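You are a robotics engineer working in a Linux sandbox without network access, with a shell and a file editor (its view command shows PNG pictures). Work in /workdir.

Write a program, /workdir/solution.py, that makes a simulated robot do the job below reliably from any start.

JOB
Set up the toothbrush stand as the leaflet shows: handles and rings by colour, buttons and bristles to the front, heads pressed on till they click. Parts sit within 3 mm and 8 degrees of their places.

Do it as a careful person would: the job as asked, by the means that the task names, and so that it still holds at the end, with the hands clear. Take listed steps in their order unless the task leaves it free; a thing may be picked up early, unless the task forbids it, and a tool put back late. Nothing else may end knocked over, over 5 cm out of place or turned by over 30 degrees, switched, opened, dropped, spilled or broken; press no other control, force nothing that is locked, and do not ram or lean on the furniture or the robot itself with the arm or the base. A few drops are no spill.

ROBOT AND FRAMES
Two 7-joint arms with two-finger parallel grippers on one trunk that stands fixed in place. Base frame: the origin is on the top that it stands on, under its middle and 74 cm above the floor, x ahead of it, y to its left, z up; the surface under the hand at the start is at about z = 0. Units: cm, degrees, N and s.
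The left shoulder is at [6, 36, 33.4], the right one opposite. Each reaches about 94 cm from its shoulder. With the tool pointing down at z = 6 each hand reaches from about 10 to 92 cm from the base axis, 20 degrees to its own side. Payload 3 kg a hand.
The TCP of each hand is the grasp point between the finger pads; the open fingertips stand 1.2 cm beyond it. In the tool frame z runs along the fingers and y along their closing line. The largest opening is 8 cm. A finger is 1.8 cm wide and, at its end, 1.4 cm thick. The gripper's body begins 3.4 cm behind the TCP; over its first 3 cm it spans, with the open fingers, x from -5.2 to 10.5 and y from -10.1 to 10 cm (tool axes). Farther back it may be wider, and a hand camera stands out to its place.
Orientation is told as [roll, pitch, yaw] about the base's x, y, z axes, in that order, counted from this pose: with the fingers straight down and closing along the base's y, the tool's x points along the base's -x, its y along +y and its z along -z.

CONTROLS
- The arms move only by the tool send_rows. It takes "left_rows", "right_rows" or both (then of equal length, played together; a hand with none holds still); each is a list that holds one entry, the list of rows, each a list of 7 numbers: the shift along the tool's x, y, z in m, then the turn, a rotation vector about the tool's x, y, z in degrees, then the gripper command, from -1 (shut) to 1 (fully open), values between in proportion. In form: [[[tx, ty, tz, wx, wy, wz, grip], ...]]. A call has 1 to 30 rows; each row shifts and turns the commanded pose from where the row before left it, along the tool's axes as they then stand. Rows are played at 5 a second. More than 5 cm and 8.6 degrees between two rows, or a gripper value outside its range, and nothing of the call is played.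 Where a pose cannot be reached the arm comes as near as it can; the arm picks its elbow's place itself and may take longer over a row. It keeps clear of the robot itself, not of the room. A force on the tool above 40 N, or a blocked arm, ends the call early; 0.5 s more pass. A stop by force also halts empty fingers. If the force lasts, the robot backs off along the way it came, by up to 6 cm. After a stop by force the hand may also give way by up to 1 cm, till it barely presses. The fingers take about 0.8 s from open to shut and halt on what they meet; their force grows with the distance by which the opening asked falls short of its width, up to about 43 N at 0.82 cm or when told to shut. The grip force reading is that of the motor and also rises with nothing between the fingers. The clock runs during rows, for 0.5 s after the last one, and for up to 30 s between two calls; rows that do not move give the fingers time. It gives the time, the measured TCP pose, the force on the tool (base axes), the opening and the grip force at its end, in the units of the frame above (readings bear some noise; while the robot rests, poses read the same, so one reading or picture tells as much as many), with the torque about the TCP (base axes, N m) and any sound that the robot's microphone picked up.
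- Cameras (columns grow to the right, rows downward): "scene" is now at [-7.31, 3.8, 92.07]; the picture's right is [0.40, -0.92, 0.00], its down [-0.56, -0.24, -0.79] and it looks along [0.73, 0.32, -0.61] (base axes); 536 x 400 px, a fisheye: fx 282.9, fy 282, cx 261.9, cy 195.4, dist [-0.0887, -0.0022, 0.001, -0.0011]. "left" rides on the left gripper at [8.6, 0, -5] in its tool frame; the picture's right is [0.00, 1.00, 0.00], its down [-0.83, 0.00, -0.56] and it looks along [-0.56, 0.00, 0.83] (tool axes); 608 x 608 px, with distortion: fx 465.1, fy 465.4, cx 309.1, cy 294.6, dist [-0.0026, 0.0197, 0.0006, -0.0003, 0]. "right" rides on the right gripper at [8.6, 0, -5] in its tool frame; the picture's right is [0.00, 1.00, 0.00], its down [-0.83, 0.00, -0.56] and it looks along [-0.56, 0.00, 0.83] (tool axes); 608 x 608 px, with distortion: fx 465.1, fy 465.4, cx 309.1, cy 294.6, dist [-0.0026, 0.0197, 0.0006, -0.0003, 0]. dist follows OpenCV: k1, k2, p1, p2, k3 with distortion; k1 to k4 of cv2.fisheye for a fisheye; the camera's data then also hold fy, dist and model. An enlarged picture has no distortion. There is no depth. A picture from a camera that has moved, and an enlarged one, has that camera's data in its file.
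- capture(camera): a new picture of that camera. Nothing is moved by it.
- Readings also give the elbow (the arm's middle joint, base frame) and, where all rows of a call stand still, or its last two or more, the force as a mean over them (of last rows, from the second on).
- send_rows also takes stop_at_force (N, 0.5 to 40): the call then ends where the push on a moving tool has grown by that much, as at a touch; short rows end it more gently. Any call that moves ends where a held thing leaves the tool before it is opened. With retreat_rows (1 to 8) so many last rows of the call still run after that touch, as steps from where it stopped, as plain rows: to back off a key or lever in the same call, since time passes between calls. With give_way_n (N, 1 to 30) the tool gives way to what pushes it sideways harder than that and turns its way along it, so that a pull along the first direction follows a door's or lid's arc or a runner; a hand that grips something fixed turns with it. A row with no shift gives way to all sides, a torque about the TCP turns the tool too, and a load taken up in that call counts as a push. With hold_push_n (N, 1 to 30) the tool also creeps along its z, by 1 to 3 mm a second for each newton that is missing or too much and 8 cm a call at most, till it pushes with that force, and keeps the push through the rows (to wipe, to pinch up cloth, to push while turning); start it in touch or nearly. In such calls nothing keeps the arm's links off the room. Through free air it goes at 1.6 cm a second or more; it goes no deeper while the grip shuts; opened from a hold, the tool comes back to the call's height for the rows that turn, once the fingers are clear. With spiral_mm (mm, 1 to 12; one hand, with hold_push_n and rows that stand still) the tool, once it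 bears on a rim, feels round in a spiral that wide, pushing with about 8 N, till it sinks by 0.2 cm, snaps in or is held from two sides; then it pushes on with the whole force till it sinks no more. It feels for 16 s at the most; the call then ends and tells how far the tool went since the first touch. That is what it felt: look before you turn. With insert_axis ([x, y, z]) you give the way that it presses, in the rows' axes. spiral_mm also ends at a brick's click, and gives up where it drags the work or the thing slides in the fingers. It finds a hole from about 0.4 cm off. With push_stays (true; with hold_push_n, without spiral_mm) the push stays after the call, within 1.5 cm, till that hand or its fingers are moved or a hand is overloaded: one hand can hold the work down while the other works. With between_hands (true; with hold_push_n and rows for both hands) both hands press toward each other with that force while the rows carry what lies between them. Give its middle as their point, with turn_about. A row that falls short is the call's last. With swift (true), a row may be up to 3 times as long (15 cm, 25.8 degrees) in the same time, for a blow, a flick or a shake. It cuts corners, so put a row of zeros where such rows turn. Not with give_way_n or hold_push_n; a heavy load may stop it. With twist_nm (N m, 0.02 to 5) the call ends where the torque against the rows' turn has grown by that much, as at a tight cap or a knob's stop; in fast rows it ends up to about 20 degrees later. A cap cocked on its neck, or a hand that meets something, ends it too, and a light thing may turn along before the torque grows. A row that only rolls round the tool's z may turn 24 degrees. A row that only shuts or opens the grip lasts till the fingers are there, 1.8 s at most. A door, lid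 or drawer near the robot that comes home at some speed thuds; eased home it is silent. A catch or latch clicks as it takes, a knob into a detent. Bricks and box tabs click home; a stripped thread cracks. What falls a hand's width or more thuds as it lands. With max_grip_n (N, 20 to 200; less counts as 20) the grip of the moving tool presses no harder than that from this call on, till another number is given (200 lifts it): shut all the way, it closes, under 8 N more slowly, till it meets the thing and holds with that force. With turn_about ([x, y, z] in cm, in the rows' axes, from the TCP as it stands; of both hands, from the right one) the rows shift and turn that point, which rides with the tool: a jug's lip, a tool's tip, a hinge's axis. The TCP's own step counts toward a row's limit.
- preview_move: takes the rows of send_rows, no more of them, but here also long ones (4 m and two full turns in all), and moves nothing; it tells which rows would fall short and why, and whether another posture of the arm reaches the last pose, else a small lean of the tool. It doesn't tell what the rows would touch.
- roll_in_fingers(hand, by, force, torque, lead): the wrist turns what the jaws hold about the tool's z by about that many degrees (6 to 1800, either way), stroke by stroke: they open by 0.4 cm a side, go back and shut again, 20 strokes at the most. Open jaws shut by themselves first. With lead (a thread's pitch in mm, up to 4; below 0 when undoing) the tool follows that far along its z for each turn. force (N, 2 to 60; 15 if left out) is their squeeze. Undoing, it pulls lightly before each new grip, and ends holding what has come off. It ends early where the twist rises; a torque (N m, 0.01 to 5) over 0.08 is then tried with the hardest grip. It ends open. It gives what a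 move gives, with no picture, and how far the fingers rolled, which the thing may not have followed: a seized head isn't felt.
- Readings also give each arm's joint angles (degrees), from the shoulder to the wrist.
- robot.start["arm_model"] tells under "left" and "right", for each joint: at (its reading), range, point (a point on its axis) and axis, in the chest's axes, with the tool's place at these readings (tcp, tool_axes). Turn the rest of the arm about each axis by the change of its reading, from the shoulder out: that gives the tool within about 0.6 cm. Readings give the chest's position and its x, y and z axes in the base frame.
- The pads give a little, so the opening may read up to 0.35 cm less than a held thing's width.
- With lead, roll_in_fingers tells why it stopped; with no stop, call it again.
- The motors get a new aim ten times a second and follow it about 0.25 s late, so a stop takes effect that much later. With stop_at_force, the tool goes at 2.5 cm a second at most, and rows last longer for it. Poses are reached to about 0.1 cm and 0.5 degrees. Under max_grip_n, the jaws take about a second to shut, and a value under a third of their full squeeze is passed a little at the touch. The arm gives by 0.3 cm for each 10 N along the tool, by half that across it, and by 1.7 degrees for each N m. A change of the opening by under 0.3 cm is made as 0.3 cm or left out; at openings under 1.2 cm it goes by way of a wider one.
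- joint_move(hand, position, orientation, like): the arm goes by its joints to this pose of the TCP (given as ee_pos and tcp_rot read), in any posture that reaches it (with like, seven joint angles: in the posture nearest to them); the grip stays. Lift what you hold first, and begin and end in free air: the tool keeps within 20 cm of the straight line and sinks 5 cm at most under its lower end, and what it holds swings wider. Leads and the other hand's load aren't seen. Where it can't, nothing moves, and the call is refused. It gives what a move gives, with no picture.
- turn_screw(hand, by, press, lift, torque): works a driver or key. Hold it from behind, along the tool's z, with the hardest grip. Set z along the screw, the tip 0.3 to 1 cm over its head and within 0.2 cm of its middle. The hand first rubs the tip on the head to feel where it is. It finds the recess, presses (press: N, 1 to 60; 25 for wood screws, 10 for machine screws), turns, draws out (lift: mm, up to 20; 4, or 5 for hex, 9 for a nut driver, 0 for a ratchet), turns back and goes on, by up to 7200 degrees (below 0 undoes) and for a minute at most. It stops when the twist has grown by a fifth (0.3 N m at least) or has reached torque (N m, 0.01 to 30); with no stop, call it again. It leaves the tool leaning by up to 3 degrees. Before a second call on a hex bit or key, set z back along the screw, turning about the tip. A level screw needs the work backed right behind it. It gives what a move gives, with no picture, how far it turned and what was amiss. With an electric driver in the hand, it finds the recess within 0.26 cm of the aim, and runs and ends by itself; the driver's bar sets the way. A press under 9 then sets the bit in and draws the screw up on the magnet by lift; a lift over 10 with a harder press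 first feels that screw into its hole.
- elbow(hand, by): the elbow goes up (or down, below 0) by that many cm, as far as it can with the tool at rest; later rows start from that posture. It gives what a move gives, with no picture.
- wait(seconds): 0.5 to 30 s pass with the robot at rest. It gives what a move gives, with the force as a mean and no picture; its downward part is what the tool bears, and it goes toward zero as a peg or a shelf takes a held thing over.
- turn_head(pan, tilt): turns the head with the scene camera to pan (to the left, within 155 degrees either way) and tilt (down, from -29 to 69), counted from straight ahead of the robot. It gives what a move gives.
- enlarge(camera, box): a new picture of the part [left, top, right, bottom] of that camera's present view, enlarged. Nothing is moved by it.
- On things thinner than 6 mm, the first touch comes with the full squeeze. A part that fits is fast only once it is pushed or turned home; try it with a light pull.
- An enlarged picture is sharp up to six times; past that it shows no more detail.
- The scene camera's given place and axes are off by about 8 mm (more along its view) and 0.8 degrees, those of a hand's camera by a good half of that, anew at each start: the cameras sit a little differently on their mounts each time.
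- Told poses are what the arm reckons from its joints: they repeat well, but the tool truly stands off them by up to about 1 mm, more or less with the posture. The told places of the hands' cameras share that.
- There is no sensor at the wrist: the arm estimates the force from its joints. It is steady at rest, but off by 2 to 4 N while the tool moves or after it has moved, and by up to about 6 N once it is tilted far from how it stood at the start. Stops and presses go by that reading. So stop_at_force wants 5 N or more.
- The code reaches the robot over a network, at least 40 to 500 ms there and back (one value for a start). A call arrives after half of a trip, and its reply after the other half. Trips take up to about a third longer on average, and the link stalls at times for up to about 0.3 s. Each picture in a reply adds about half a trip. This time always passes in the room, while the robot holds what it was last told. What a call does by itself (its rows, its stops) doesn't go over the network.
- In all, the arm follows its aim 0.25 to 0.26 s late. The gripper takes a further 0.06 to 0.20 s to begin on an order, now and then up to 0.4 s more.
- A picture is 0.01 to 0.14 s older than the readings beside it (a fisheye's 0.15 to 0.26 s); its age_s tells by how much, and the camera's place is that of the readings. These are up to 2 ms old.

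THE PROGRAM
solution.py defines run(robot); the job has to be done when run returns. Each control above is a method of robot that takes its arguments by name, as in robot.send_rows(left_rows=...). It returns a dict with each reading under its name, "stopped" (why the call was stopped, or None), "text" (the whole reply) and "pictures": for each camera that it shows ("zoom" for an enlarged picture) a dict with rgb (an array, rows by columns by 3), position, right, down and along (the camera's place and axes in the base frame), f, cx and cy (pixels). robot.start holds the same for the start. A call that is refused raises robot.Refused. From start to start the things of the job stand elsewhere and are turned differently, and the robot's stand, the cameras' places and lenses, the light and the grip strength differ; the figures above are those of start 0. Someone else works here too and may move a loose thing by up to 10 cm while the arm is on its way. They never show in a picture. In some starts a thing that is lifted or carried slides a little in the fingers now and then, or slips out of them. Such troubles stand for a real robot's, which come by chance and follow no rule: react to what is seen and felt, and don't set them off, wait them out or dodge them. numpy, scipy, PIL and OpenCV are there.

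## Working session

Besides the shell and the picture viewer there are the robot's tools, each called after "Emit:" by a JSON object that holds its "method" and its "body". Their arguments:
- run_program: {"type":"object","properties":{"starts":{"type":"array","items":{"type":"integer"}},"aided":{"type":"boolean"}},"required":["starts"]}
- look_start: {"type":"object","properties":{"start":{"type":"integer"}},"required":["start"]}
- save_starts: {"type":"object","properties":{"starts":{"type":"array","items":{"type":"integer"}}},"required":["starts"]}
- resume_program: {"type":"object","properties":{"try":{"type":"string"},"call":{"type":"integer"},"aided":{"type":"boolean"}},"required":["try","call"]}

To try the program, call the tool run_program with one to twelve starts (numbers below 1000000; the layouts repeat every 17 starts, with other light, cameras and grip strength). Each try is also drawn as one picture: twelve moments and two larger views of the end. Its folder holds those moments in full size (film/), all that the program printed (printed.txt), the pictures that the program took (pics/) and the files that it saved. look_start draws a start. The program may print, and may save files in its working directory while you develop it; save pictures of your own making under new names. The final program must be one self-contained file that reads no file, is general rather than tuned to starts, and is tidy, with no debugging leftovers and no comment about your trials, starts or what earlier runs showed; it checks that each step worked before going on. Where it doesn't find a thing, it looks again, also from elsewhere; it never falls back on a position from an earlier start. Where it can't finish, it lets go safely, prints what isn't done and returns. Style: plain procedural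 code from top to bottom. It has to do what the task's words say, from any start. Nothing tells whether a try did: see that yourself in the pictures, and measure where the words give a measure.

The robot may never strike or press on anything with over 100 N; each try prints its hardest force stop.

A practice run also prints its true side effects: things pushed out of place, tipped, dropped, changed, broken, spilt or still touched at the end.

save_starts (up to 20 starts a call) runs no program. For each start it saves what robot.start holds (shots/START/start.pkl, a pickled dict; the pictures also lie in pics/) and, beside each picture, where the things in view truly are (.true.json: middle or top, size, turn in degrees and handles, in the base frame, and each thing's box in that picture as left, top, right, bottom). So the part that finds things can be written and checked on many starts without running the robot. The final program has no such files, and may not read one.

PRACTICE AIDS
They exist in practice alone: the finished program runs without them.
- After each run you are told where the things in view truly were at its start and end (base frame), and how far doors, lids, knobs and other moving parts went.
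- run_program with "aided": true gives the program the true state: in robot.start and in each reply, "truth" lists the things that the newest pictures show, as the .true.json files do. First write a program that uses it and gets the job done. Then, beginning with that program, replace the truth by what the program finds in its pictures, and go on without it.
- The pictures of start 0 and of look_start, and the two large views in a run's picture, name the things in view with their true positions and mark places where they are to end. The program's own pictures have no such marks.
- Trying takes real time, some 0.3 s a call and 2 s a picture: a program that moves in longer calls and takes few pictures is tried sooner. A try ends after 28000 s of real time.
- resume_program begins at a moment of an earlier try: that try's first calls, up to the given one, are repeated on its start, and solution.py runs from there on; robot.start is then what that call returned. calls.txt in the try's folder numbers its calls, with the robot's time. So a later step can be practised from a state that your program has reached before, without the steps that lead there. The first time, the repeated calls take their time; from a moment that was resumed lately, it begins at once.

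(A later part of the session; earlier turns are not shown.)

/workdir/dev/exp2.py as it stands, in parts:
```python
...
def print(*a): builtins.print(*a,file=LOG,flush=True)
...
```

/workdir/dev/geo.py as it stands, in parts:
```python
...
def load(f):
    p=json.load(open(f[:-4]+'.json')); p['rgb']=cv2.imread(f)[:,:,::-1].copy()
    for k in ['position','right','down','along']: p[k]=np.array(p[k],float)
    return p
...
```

View /workdir/view/heads.png

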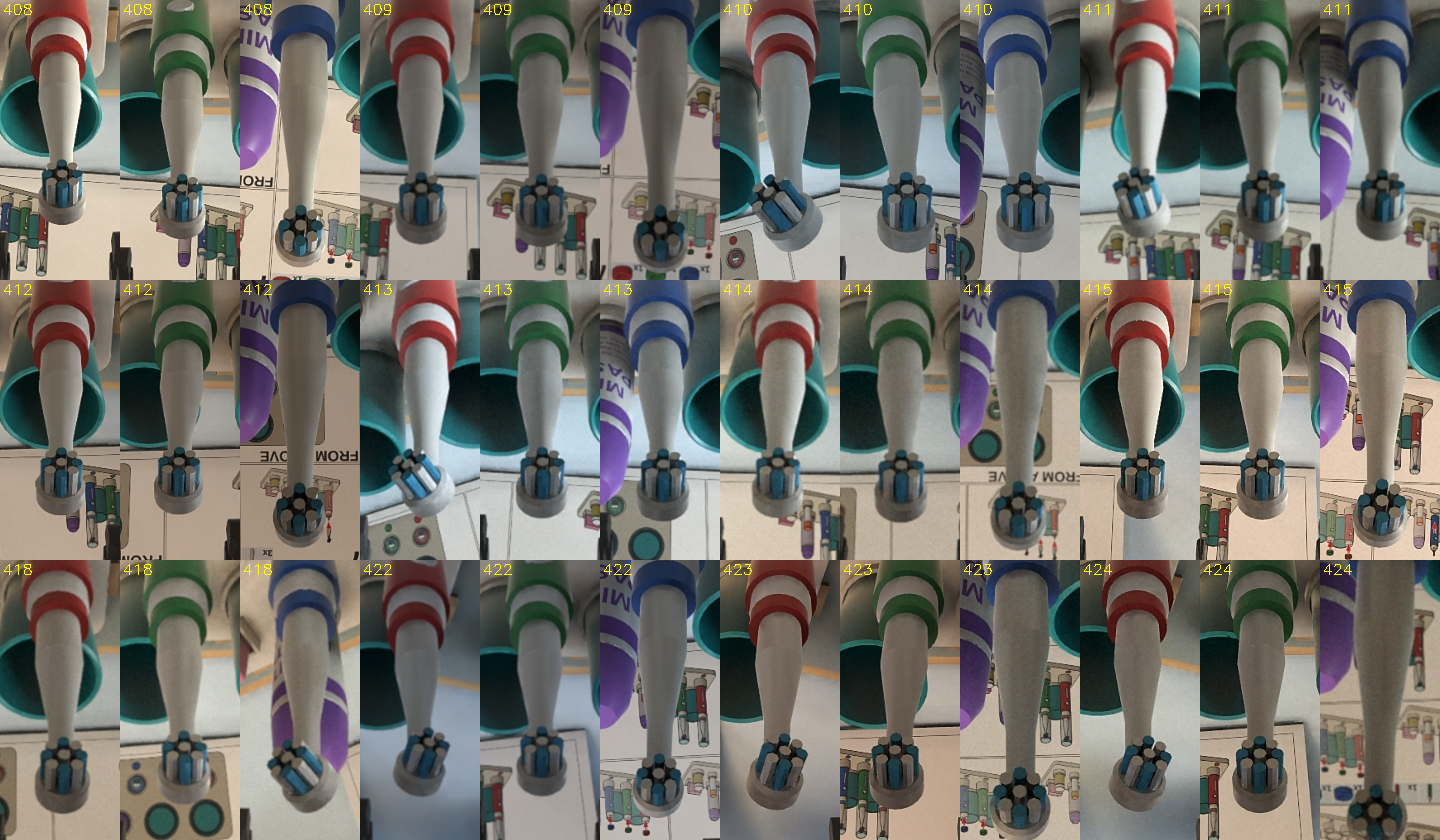

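```bash
cd /workdir && cat > dev/seq.py <<'EOF'
import sys,glob,json,numpy as np
for d in sys.argv[1:]:
    o=[]
    for j in sorted(glob.glob(d+'/pics/*.json')):
        if 'scene' in j or 'zoom' in j: continue
        c=json.load(open(j))
        r,dn,a,p=(np.array(c[k]) for k in('right','down','along','position'))
        t=p-8.6*(-0.83*dn-0.56*a)+5*(-0.56*dn+0.83*a)
        n=j.split('/')[-1]
        o.append('%s%s(%.0f,%.0f,%.1f)'%(n[:3],n[4],*t))
    print(d,len(o));print(' '.join(o[18:]))
EOF
python dev/seq.py runs/026_start409 runs/026_start414 runs/026_start418 runs/026_start424 runs/026_start408 runs/026_start410 runs/026_start411 runs/026_start422 runs/026_start423
```

```text
runs/026_start409 93
105l(42,24,12.5) 109l(42,24,8.1) 115l(43,-8,12.8) 120l(42,-8,13.9) 128l(41,35,12.4) 132l(42,35,8.1) 138l(42,-1,12.8) 143l(43,-1,13.9) 151l(61,-3,8.5) 155l(61,-3,4.9) 161l(42,13,10.3) 166l(42,13,10.0) 175l(62,35,17.5) 179l(62,35,12.1) 185l(42,6,17.7) 192l(42,6,19.0) 200l(61,8,10.3) 203l(61,8,6.5) 210l(49,14,11.7) 215l(49,14,11.8) 223l(61,17,12.5) 226l(61,17,8.6) 232l(49,9,14.2) 238l(49,8,14.0) 248r(42,-25,18.8) 251r(42,-25,12.6) 257r(49,-9,19.0) 263r(49,-9,20.2) 270r(42,-18,18.7) 273r(42,-18,12.6) 280r(49,-3,19.0) 285r(49,-3,20.2) 293r(42,-32,18.7) 296r(42,-32,12.6) 302r(49,3,19.0) 308r(49,3,20.2) 315r(60,-18,4.5) 318r(60,-18,2.2) 324r(49,-9,21.2) 330r(49,-9,18.4) 337r(60,-31,4.6) 340r(60,-31,2.2) 347r(49,-3,21.2) 352r(49,-3,18.4) 360r(60,-24,4.5) 363r(60,-24,2.2) 371r(49,3,21.2) 376r(49,3,18.3) 383r(52,-31,10.0) 386r(52,-31,4.7) 393r(49,-9,23.7) 400r(49,-9,24.4) 411r(52,-24,10.0) 414r(52,-24,4.7) 420r(49,-3,23.6) 428r(49,-3,24.2) 436r(52,-18,10.0) 439r(52,-18,4.7) 446r(49,3,23.8) 454r(49,3,24.4) 462l(53,37,13.7) 465l(53,37,9.3) 473l(49,-9,33.5) 478l(49,-9,26.8) 487l(53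,30,13.9) 490l(53,30,9.4) 496l(49,-3,33.5) 501l(49,-3,26.7) 510l(53,23,13.8) 513l(53,23,9.3) 519l(49,3,33.4) 524l(49,3,26.6) 529l(49,-0,32.2) 533l(49,4,32.1) 538l(42,2,32.2)
runs/026_start414 98
104l(42,24,12.4) 108l(42,24,8.1) 114l(43,-9,12.9) 119l(43,-8,13.9) 128l(42,35,12.5) 131l(42,35,8.1) 137l(43,-1,12.9) 142l(43,-1,13.8) 150l(61,-3,8.5) 153l(61,-3,4.8) 159l(43,13,10.3) 165l(43,13,9.9) 172l(62,35,17.4) 176l(62,35,11.9) 183l(43,6,17.5) 188l(43,6,19.0) 196l(61,8,10.3) 199l(61,8,6.5) 205l(49,13,11.8) 210l(49,14,11.8) 218l(61,17,12.5) 221l(61,17,8.7) 232l(66,19,27.2) 236l(58,22,27.1) 240l(56,15,27.1) 247l(61,17,12.5) 250l(61,17,8.7) 257l(49,8,14.2) 262l(49,8,13.9) 272r(41,-25,18.7) 275r(42,-26,12.6) 283r(49,-9,19.1) 288r(49,-9,20.2) 295r(42,-19,18.7) 299r(42,-19,12.6) 305r(49,-3,19.0) 310r(49,-3,20.1) 318r(42,-33,18.7) 321r(42,-33,12.6) 327r(49,3,19.0) 333r(49,3,20.1) 340r(60,-18,4.5) 343r(60,-18,2.2) 349r(49,-9,21.2) 355r(49,-9,18.3) 362r(60,-31,4.5) 365r(60,-31,2.2) 371r(49,-3,21.2) 377r(49,-3,18.4) 384r(60,-25,4.5) 387r(60,-25,2.3) 393r(49,3,21.3) 399r(49,3,18.4) 406r(52,-31,10.0) 409r(52,-31,4.7) 415r(49,-9,23.8) 423r(49,-9,24.4) 433r(52,-25,10.0) 436r(52,-25,4.7) 443r(49,-3,23.7) 450r(49,-3,24.1) 458r(52,-18,10.0) 462r(52,-18,4.7) 468r(49,3,23.7) 475r(49,3,24.3) 485l(53,37,13.8) 488l(53,37,9.3) 494l(49,-9,33.5) 499l(49,-9,26.6) 508l(53,30,13.8) 511l(53,30,9.3) 518l(49,-3,33.5) 523l(49,-3,26.5) 531l(53,23,13.8) 534l(53,23,9.4) 540l(49,3,33.5) 545l(49,3,26.6) 553l(49,-0,32.1) 557l(49,4,32.2) 561l(42,2,32.1)
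runs/026_start418 97
104l(42,34,12.5) 108l(42,34,8.1) 115l(43,1,12.8) 121l(42,1,13.9) 129l(41,45,12.4) 132l(42,45,8.1) 138l(42,9,12.8) 143l(42,9,13.9) 151l(61,7,8.4) 154l(61,7,4.9) 160l(43,23,10.3) 165l(43,23,10.0) 173l(62,45,17.5) 177l(62,45,11.9) 183l(42,16,17.5) 189l(42,16,18.9) 197l(61,18,10.3) 200l(61,18,6.4) 205l(49,23,11.7) 211l(49,23,11.6) 218l(61,27,12.4) 222l(61,27,8.6) 229l(49,18,14.3) 235l(49,18,14.0) 245r(41,-15,18.7) 248r(41,-16,12.6) 255r(49,1,19.1) 261r(49,1,20.2) 269r(42,-9,18.7) 273r(41,-9,12.5) 280r(49,7,19.1) 285r(49,7,20.2) 294r(41,-23,18.7) 297r(41,-23,12.5) 304r(49,13,19.0) 309r(49,13,20.2) 316r(60,-8,4.6) 319r(60,-8,2.2) 326r(49,1,21.3) 331r(49,1,18.4) 343r(60,-21,4.5) 346r(60,-21,2.2) 352r(49,7,21.1) 358r(49,7,18.2) 367r(60,-15,4.4) 370r(60,-15,2.1) 377r(49,13,21.2) 382r(49,13,18.4) 389r(52,-21,10.0) 392r(52,-21,4.7) 399r(49,1,23.7) 406r(49,1,24.1) 414r(52,-15,10.0) 417r(52,-15,4.7) 424r(49,7,23.7) 426r(48,7,25.3) 433r(49,7,24.2) 441r(49,7,24.5) 445r(49,7,19.3) 451r(49,7,24.6) 459r(52,-8,10.1) 462r(51,-8,4.7) 469r(49,13,23.7) 476r(49,13,24.1) 484l(53,46,13.8) 489l(53,47,9.4) 496l(49,1,33.4) 501l(49,1,26.6) 510l(53,40,13.8) 513l(53,40,9.3) 520l(49,7,33.5) 525l(49,7,26.6) 534l(53,33,13.8) 537l(53,33,9.3) 543l(49,13,33.5) 548l(49,13,26.7) 554l(49,10,32.1) 558l(49,14,32.1) 563l(42,12,32.1)
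runs/026_start424 96
101l(53,23,12.4) 105l(54,23,8.1) 111l(31,-1,12.9) 116l(31,-1,14.0) 124l(61,31,12.4) 128l(61,31,8.2) 134l(36,5,13.0) 139l(36,5,14.0) 147l(48,-10,8.6) 150l(48,-10,5.0) 156l(46,14,10.4) 162l(46,14,10.1) 169l(75,16,17.5) 173l(76,16,12.0) 179l(42,10,17.6) 185l(42,10,19.0) 195r(56,-2,10.2) 199r(56,-2,6.1) 204r(51,10,11.5) 209r(51,10,11.4) 215r(51,10,11.4) 223r(62,4,12.3) 226r(62,4,8.3) 232r(47,7,13.9) 238r(47,7,13.7) 249l(19,-12,18.9) 252l(18,-12,12.9) 259l(35,-6,19.4) 265l(35,-5,20.5) 273l(23,-7,18.9) 277l(23,-7,12.9) 284l(40,-1,19.5) 289l(39,-1,20.6) 300l(14,-17,19.0) 304l(14,-17,13.0) 312l(44,3,19.4) 317l(44,3,20.5) 322l(43,3,22.2) 332r(37,-20,4.5) 335r(37,-20,2.1) 341r(35,-5,21.4) 347r(35,-6,18.2) 357l(28,-29,4.7) 361l(28,-29,2.5) 366l(39,-1,21.5) 371l(39,-1,18.8) 378l(32,-25,4.7) 381l(32,-25,2.6) 387l(44,3,21.6) 392l(44,3,18.7) 400l(22,-23,10.2) 404l(22,-23,5.0) 410l(35,-6,23.9) 418l(35,-6,24.6) 427l(26,-19,10.2) 430l(26,-19,5.1) 436l(39,-1,24.1) 444l(39,-1,24.6) 456r(31,-14,10.0) 459r(31,-14,4.7) 465r(44,3,23.9) 473r(44,3,24.3) 482l(70,24,13.8) 485l(70,24,9.4) 493l(35,-6,33.7) 498l(35,-5,26.6) 505l(61,14,13.9) 509l(61,14,9.4) 515l(39,-1,33.6) 520l(40,-1,26.7) 528l(65,19,13.9) 531l(65,19,9.4) 538l(44,3,33.3) 540l(44,3,33.5) 545l(43,3,26.7) 551l(44,2,32.1) 555l(45,3,32.2) 559l(38,7,32.2)
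runs/026_start408 94
102l(42,24,12.5) 106l(42,24,8.1) 112l(43,-9,12.9) 117l(43,-8,13.9) 126l(41,35,12.4) 129l(42,35,8.0) 135l(43,-1,12.9) 142l(42,-1,13.9) 150l(60,-3,8.5) 153l(61,-3,4.9) 159l(42,13,10.3) 164l(42,13,10.0) 172l(62,35,17.5) 175l(62,35,12.0) 182l(42,6,17.6) 184l(42,6,19.6) 190l(42,6,19.0) 198l(60,8,10.3) 201l(60,8,6.4) 206l(48,14,11.8) 212l(49,14,11.8) 220l(60,17,12.5) 223l(61,17,8.6) 229l(49,8,14.3) 235l(49,8,13.9) 245r(41,-25,18.6) 248r(41,-25,12.4) 255r(48,-9,18.8) 261r(48,-9,20.0) 268r(41,-18,18.7) 272r(41,-18,12.5) 278r(48,-3,18.9) 284r(48,-3,20.0) 293r(41,-32,18.6) 296r(41,-32,12.5) 304r(49,3,18.9) 309r(49,3,20.0) 316r(60,-18,4.4) 319r(60,-18,2.1) 326r(49,-9,21.1) 331r(48,-9,18.2) 339r(60,-31,4.4) 342r(60,-31,2.1) 349r(48,-3,21.0) 354r(48,-3,18.2) 362r(60,-24,4.3) 365r(60,-24,1.9) 371r(48,3,21.1) 376r(48,3,18.2) 385r(51,-24,9.8) 388r(51,-24,4.5) 395r(48,-9,23.5) 403r(48,-9,24.2) 411r(51,-31,9.8) 414r(51,-31,4.5) 422r(48,-3,23.6) 429r(48,-3,24.2) 437r(51,-18,10.0) 440r(51,-18,4.6) 447r(48,3,23.6) 454r(48,3,24.5) 464l(53,37,13.8) 467l(53,37,9.4) 474l(49,-9,33.5) 479l(49,-9,26.8) 488l(53,30,13.8) 491l(53,30,9.3) 497l(49,-3,33.5) 503l(49,-3,26.7) 512l(53,23,13.9) 515l(53,23,9.4) 521l(49,3,33.5) 526l(48,3,26.7) 533l(49,-0,32.2) 537l(49,4,32.2) 541l(42,2,32.1)
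runs/026_start410 94
101l(41,24,12.6) 105l(42,24,8.2) 111l(42,-8,13.0) 118l(43,-8,13.9) 126l(41,35,12.6) 129l(42,35,8.2) 135l(42,-1,12.9) 140l(42,-1,13.9) 148l(60,-3,8.5) 151l(60,-3,4.9) 157l(42,13,10.4) 162l(42,13,10.0) 170l(62,35,17.5) 174l(62,35,12.0) 180l(42,6,17.6) 186l(42,6,19.0) 195l(61,8,10.4) 198l(61,8,6.4) 203l(48,14,11.8) 210l(49,14,11.8) 218l(61,17,12.7) 221l(61,17,8.7) 227l(49,8,14.2) 233l(49,8,14.0) 243r(42,-25,18.8) 246r(41,-25,12.6) 254r(49,-9,19.0) 259r(49,-9,20.1) 267r(42,-18,18.7) 270r(42,-18,12.6) 276r(49,-3,18.9) 283r(49,-3,20.2) 291r(42,-32,18.7) 294r(42,-32,12.6) 302r(49,3,19.0) 307r(49,3,20.1) 312r(48,3,22.0) 319r(60,-18,4.7) 322r(60,-18,2.3) 328r(49,-9,21.2) 334r(49,-9,18.1) 342r(60,-31,4.6) 345r(60,-31,2.2) 352r(49,-3,21.2) 358r(49,-3,18.3) 365r(60,-24,4.6) 368r(60,-24,2.2) 375r(49,3,21.2) 380r(49,3,18.3) 387r(52,-18,10.2) 390r(51,-18,4.7) 397r(49,-9,23.8) 404r(49,-9,24.3) 412r(52,-31,10.0) 415r(52,-31,4.7) 422r(49,-3,23.7) 429r(49,-3,24.3) 438r(52,-24,10.1) 441r(52,-24,4.7) 447r(49,3,23.8) 454r(49,3,24.3) 463l(53,37,13.9) 467l(53,37,9.4) 474l(49,-9,33.5) 480l(49,-9,26.7) 487l(53,30,14.0) 491l(53,30,9.4) 498l(49,-3,33.5) 504l(49,-3,26.7) 512l(53,23,13.9) 515l(53,23,9.4) 521l(49,3,33.5) 528l(49,3,26.8) 534l(49,-0,32.1) 538l(49,4,32.2) 542l(42,2,32.1)
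runs/026_start411 94
100l(42,24,12.5) 104l(42,24,8.1) 110l(43,-9,12.9) 117l(42,-9,13.8) 126l(42,35,12.4) 129l(42,35,8.0) 136l(43,-1,12.8) 142l(43,-1,13.9) 150l(61,-3,8.6) 153l(61,-3,4.9) 159l(42,13,10.3) 164l(42,13,10.0) 172l(62,35,17.6) 176l(62,35,11.9) 184l(42,6,17.5) 190l(42,6,18.9) 198l(61,8,10.2) 202l(61,8,6.4) 207l(49,13,11.8) 213l(49,13,11.8) 220l(61,17,12.5) 224l(61,17,8.7) 230l(49,8,14.3) 236l(49,8,14.1) 246r(42,-25,18.8) 249r(42,-25,12.6) 255r(49,-9,19.0) 261r(49,-9,20.1) 268r(42,-18,18.8) 272r(42,-18,12.6) 278r(49,-3,19.0) 283r(49,-3,20.2) 291r(42,-32,18.7) 294r(42,-32,12.6) 301r(49,3,19.0) 306r(49,3,20.1) 311r(48,3,22.0) 317r(60,-18,4.5) 321r(60,-18,2.2) 327r(49,-9,21.2) 332r(49,-9,18.4) 339r(60,-31,4.6) 343r(60,-31,2.3) 349r(49,-3,21.2) 354r(49,-3,18.3) 362r(60,-24,4.6) 365r(60,-24,2.3) 371r(49,3,21.3) 376r(49,3,18.4) 384r(52,-18,10.1) 387r(52,-18,4.8) 393r(49,-9,23.8) 401r(49,-9,24.6) 408r(52,-24,10.0) 411r(52,-24,4.7) 417r(49,-3,23.7) 425r(49,-3,24.4) 432r(52,-31,10.0) 436r(52,-31,4.8) 444r(49,3,23.8) 451r(49,3,24.4) 460l(53,37,13.9) 464l(53,37,9.3) 471l(49,-9,33.4) 476l(49,-9,26.7) 485l(53,30,14.0) 488l(53,30,9.4) 495l(49,-3,33.4) 500l(49,-3,26.6) 508l(53,23,13.9) 512l(53,23,9.3) 518l(49,3,33.4) 523l(49,3,26.6) 529l(49,-0,32.1) 534l(49,4,32.1) 538l(42,2,32.1)
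runs/026_start422 94
101l(53,23,12.5) 105l(53,23,8.1) 111l(31,-1,12.9) 116l(31,-1,13.9) 124l(61,31,12.4) 128l(61,31,8.1) 134l(36,5,12.9) 139l(36,5,13.9) 147l(48,-10,8.4) 150l(48,-10,4.9) 156l(46,14,10.3) 162l(46,14,9.9) 169l(75,17,17.5) 173l(75,17,12.0) 179l(41,10,17.5) 185l(41,10,19.0) 195r(56,-2,10.1) 198r(56,-2,6.0) 205r(51,10,11.3) 210r(51,10,11.3) 219r(62,4,12.2) 222r(62,4,8.2) 229r(48,7,13.8) 234r(48,7,13.6) 245l(19,-12,18.8) 248l(19,-12,12.8) 255l(35,-5,19.2) 260l(35,-5,20.4) 268l(23,-7,19.0) 271l(23,-7,12.8) 278l(39,-1,19.3) 284l(39,-1,20.4) 309l(13,-17,18.9) 313l(14,-17,12.9) 319l(44,3,19.2) 324l(44,3,20.4) 330l(43,4,22.1) 339r(37,-20,4.4) 342r(37,-20,2.1) 349r(35,-6,21.2) 354r(35,-6,18.2) 364l(28,-29,4.7) 368l(28,-29,2.4) 374l(39,-1,21.5) 379l(39,-1,18.6) 387l(32,-24,4.7) 390l(32,-24,2.5) 395l(44,3,21.5) 400l(44,3,18.7) 410l(22,-23,10.2) 413l(22,-23,4.9) 419l(35,-6,23.8) 427l(35,-6,24.6) 435l(26,-19,10.2) 438l(26,-18,5.0) 444l(39,-1,23.9) 452l(39,-1,24.6) 461r(31,-14,9.9) 464r(31,-14,4.5) 471r(44,3,23.7) 479r(44,3,24.2) 489l(70,24,13.9) 492l(70,24,9.4) 498l(35,-5,33.6) 503l(35,-5,26.7) 512l(65,19,13.8) 515l(65,19,9.4) 522l(39,-1,33.6) 527l(39,-1,26.7) 536l(61,14,13.8) 539l(61,15,9.4) 545l(44,3,33.5) 550l(44,3,26.6) 556l(44,2,32.1) 561l(45,3,32.1) 565l(38,7,32.0)
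runs/026_start423 94
102l(53,23,12.5) 106l(53,23,8.1) 112l(31,-1,12.9) 118l(31,-1,13.9) 126l(61,31,12.5) 130l(61,31,8.1) 136l(36,5,12.9) 141l(36,5,13.9) 149l(48,-9,8.6) 152l(48,-9,5.0) 158l(46,14,10.3) 163l(46,14,10.0) 171l(75,17,17.6) 174l(76,17,12.0) 181l(42,10,17.4) 187l(42,10,18.9) 197r(56,-2,10.3) 200r(56,-2,6.2) 206r(51,11,11.6) 211r(51,11,11.5) 219r(62,5,12.4) 222r(62,4,8.4) 229r(48,7,14.0) 234r(48,7,13.8) 244l(19,-12,18.8) 247l(19,-12,12.8) 254l(35,-5,19.3) 259l(35,-5,20.3) 267l(24,-7,18.9) 270l(23,-7,12.8) 276l(39,-1,19.3) 282l(39,-1,20.4) 295l(14,-17,18.8) 298l(14,-17,12.9) 305l(44,3,19.4) 310l(44,3,20.5) 315l(43,4,22.2) 325r(37,-20,4.7) 328r(37,-20,2.3) 334r(35,-5,21.3) 340r(35,-5,18.4) 349l(28,-29,4.8) 353l(28,-29,2.6) 358l(39,-1,21.5) 364l(40,-1,18.5) 371l(32,-24,4.7) 375l(32,-24,2.4) 380l(44,3,21.4) 385l(44,3,18.6) 393l(22,-23,10.2) 397l(22,-23,4.9) 403l(35,-5,23.9) 410l(35,-5,24.6) 419l(26,-18,10.2) 422l(26,-18,4.9) 428l(40,-1,23.9) 435l(39,-1,24.7) 446r(31,-14,10.0) 450r(31,-14,4.8) 457r(44,3,23.9) 465r(44,3,24.5) 474l(70,24,13.9) 477l(70,24,9.3) 484l(35,-5,33.6) 489l(35,-6,26.5) 497l(61,14,13.9) 500l(61,15,9.3) 507l(40,-1,33.5) 512l(39,-1,26.6) 520l(65,19,13.9) 523l(65,19,9.3) 531l(44,3,33.5) 536l(44,3,26.7) 542l(44,2,32.1) 546l(45,4,32.1) 550l(38,7,32.1)
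```

```bash
cd /workdir && python - <<'EOF'
import cv2,numpy as np
L=[(414,'221_left'),(414,'232_left'),(414,'247_left'),(414,'262_left'),
   (418,'424_right'),(418,'426_right'),(418,'433_right'),(418,'451_right'),
   (408,'182_left'),(408,'184_left'),(424,'538_left'),(424,'540_left'),]
T=[]
for s,n in L:
    im=cv2.resize(cv2.imread(f'runs/026_start{s}/pics/{n}.png'),(380,380),interpolation=cv2.INTER_AREA);cv2.putText(im,f'{s} {n}',(4,20),0,.6,(0,255,255),2);T.append(im)
cv2.imwrite('view/events.png',np.vstack([np.hstack(T[i:i+4]) for i in range(0,12,4)]))
EOF
python dev/seq.py runs/026_start412 runs/026_start413 runs/026_start415 | grep runs
```

```text
runs/026_start412 93
runs/026_start413 93
runs/026_start415 93
```

View /workdir/view/events.png

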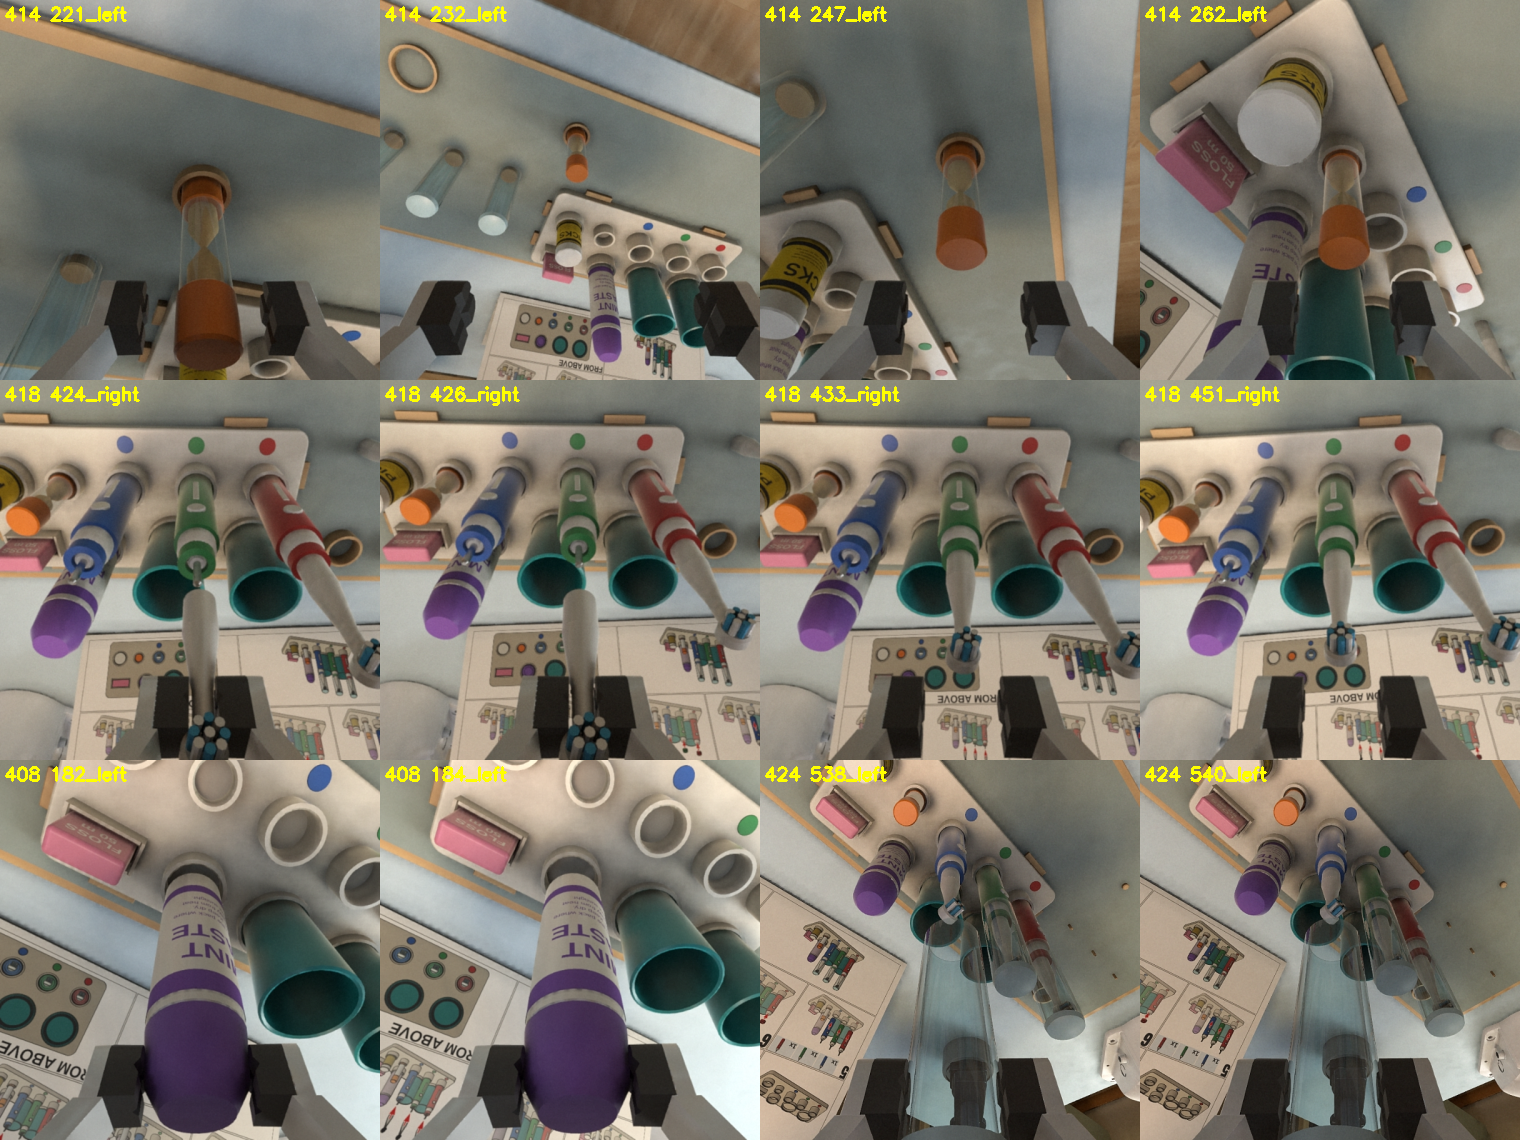

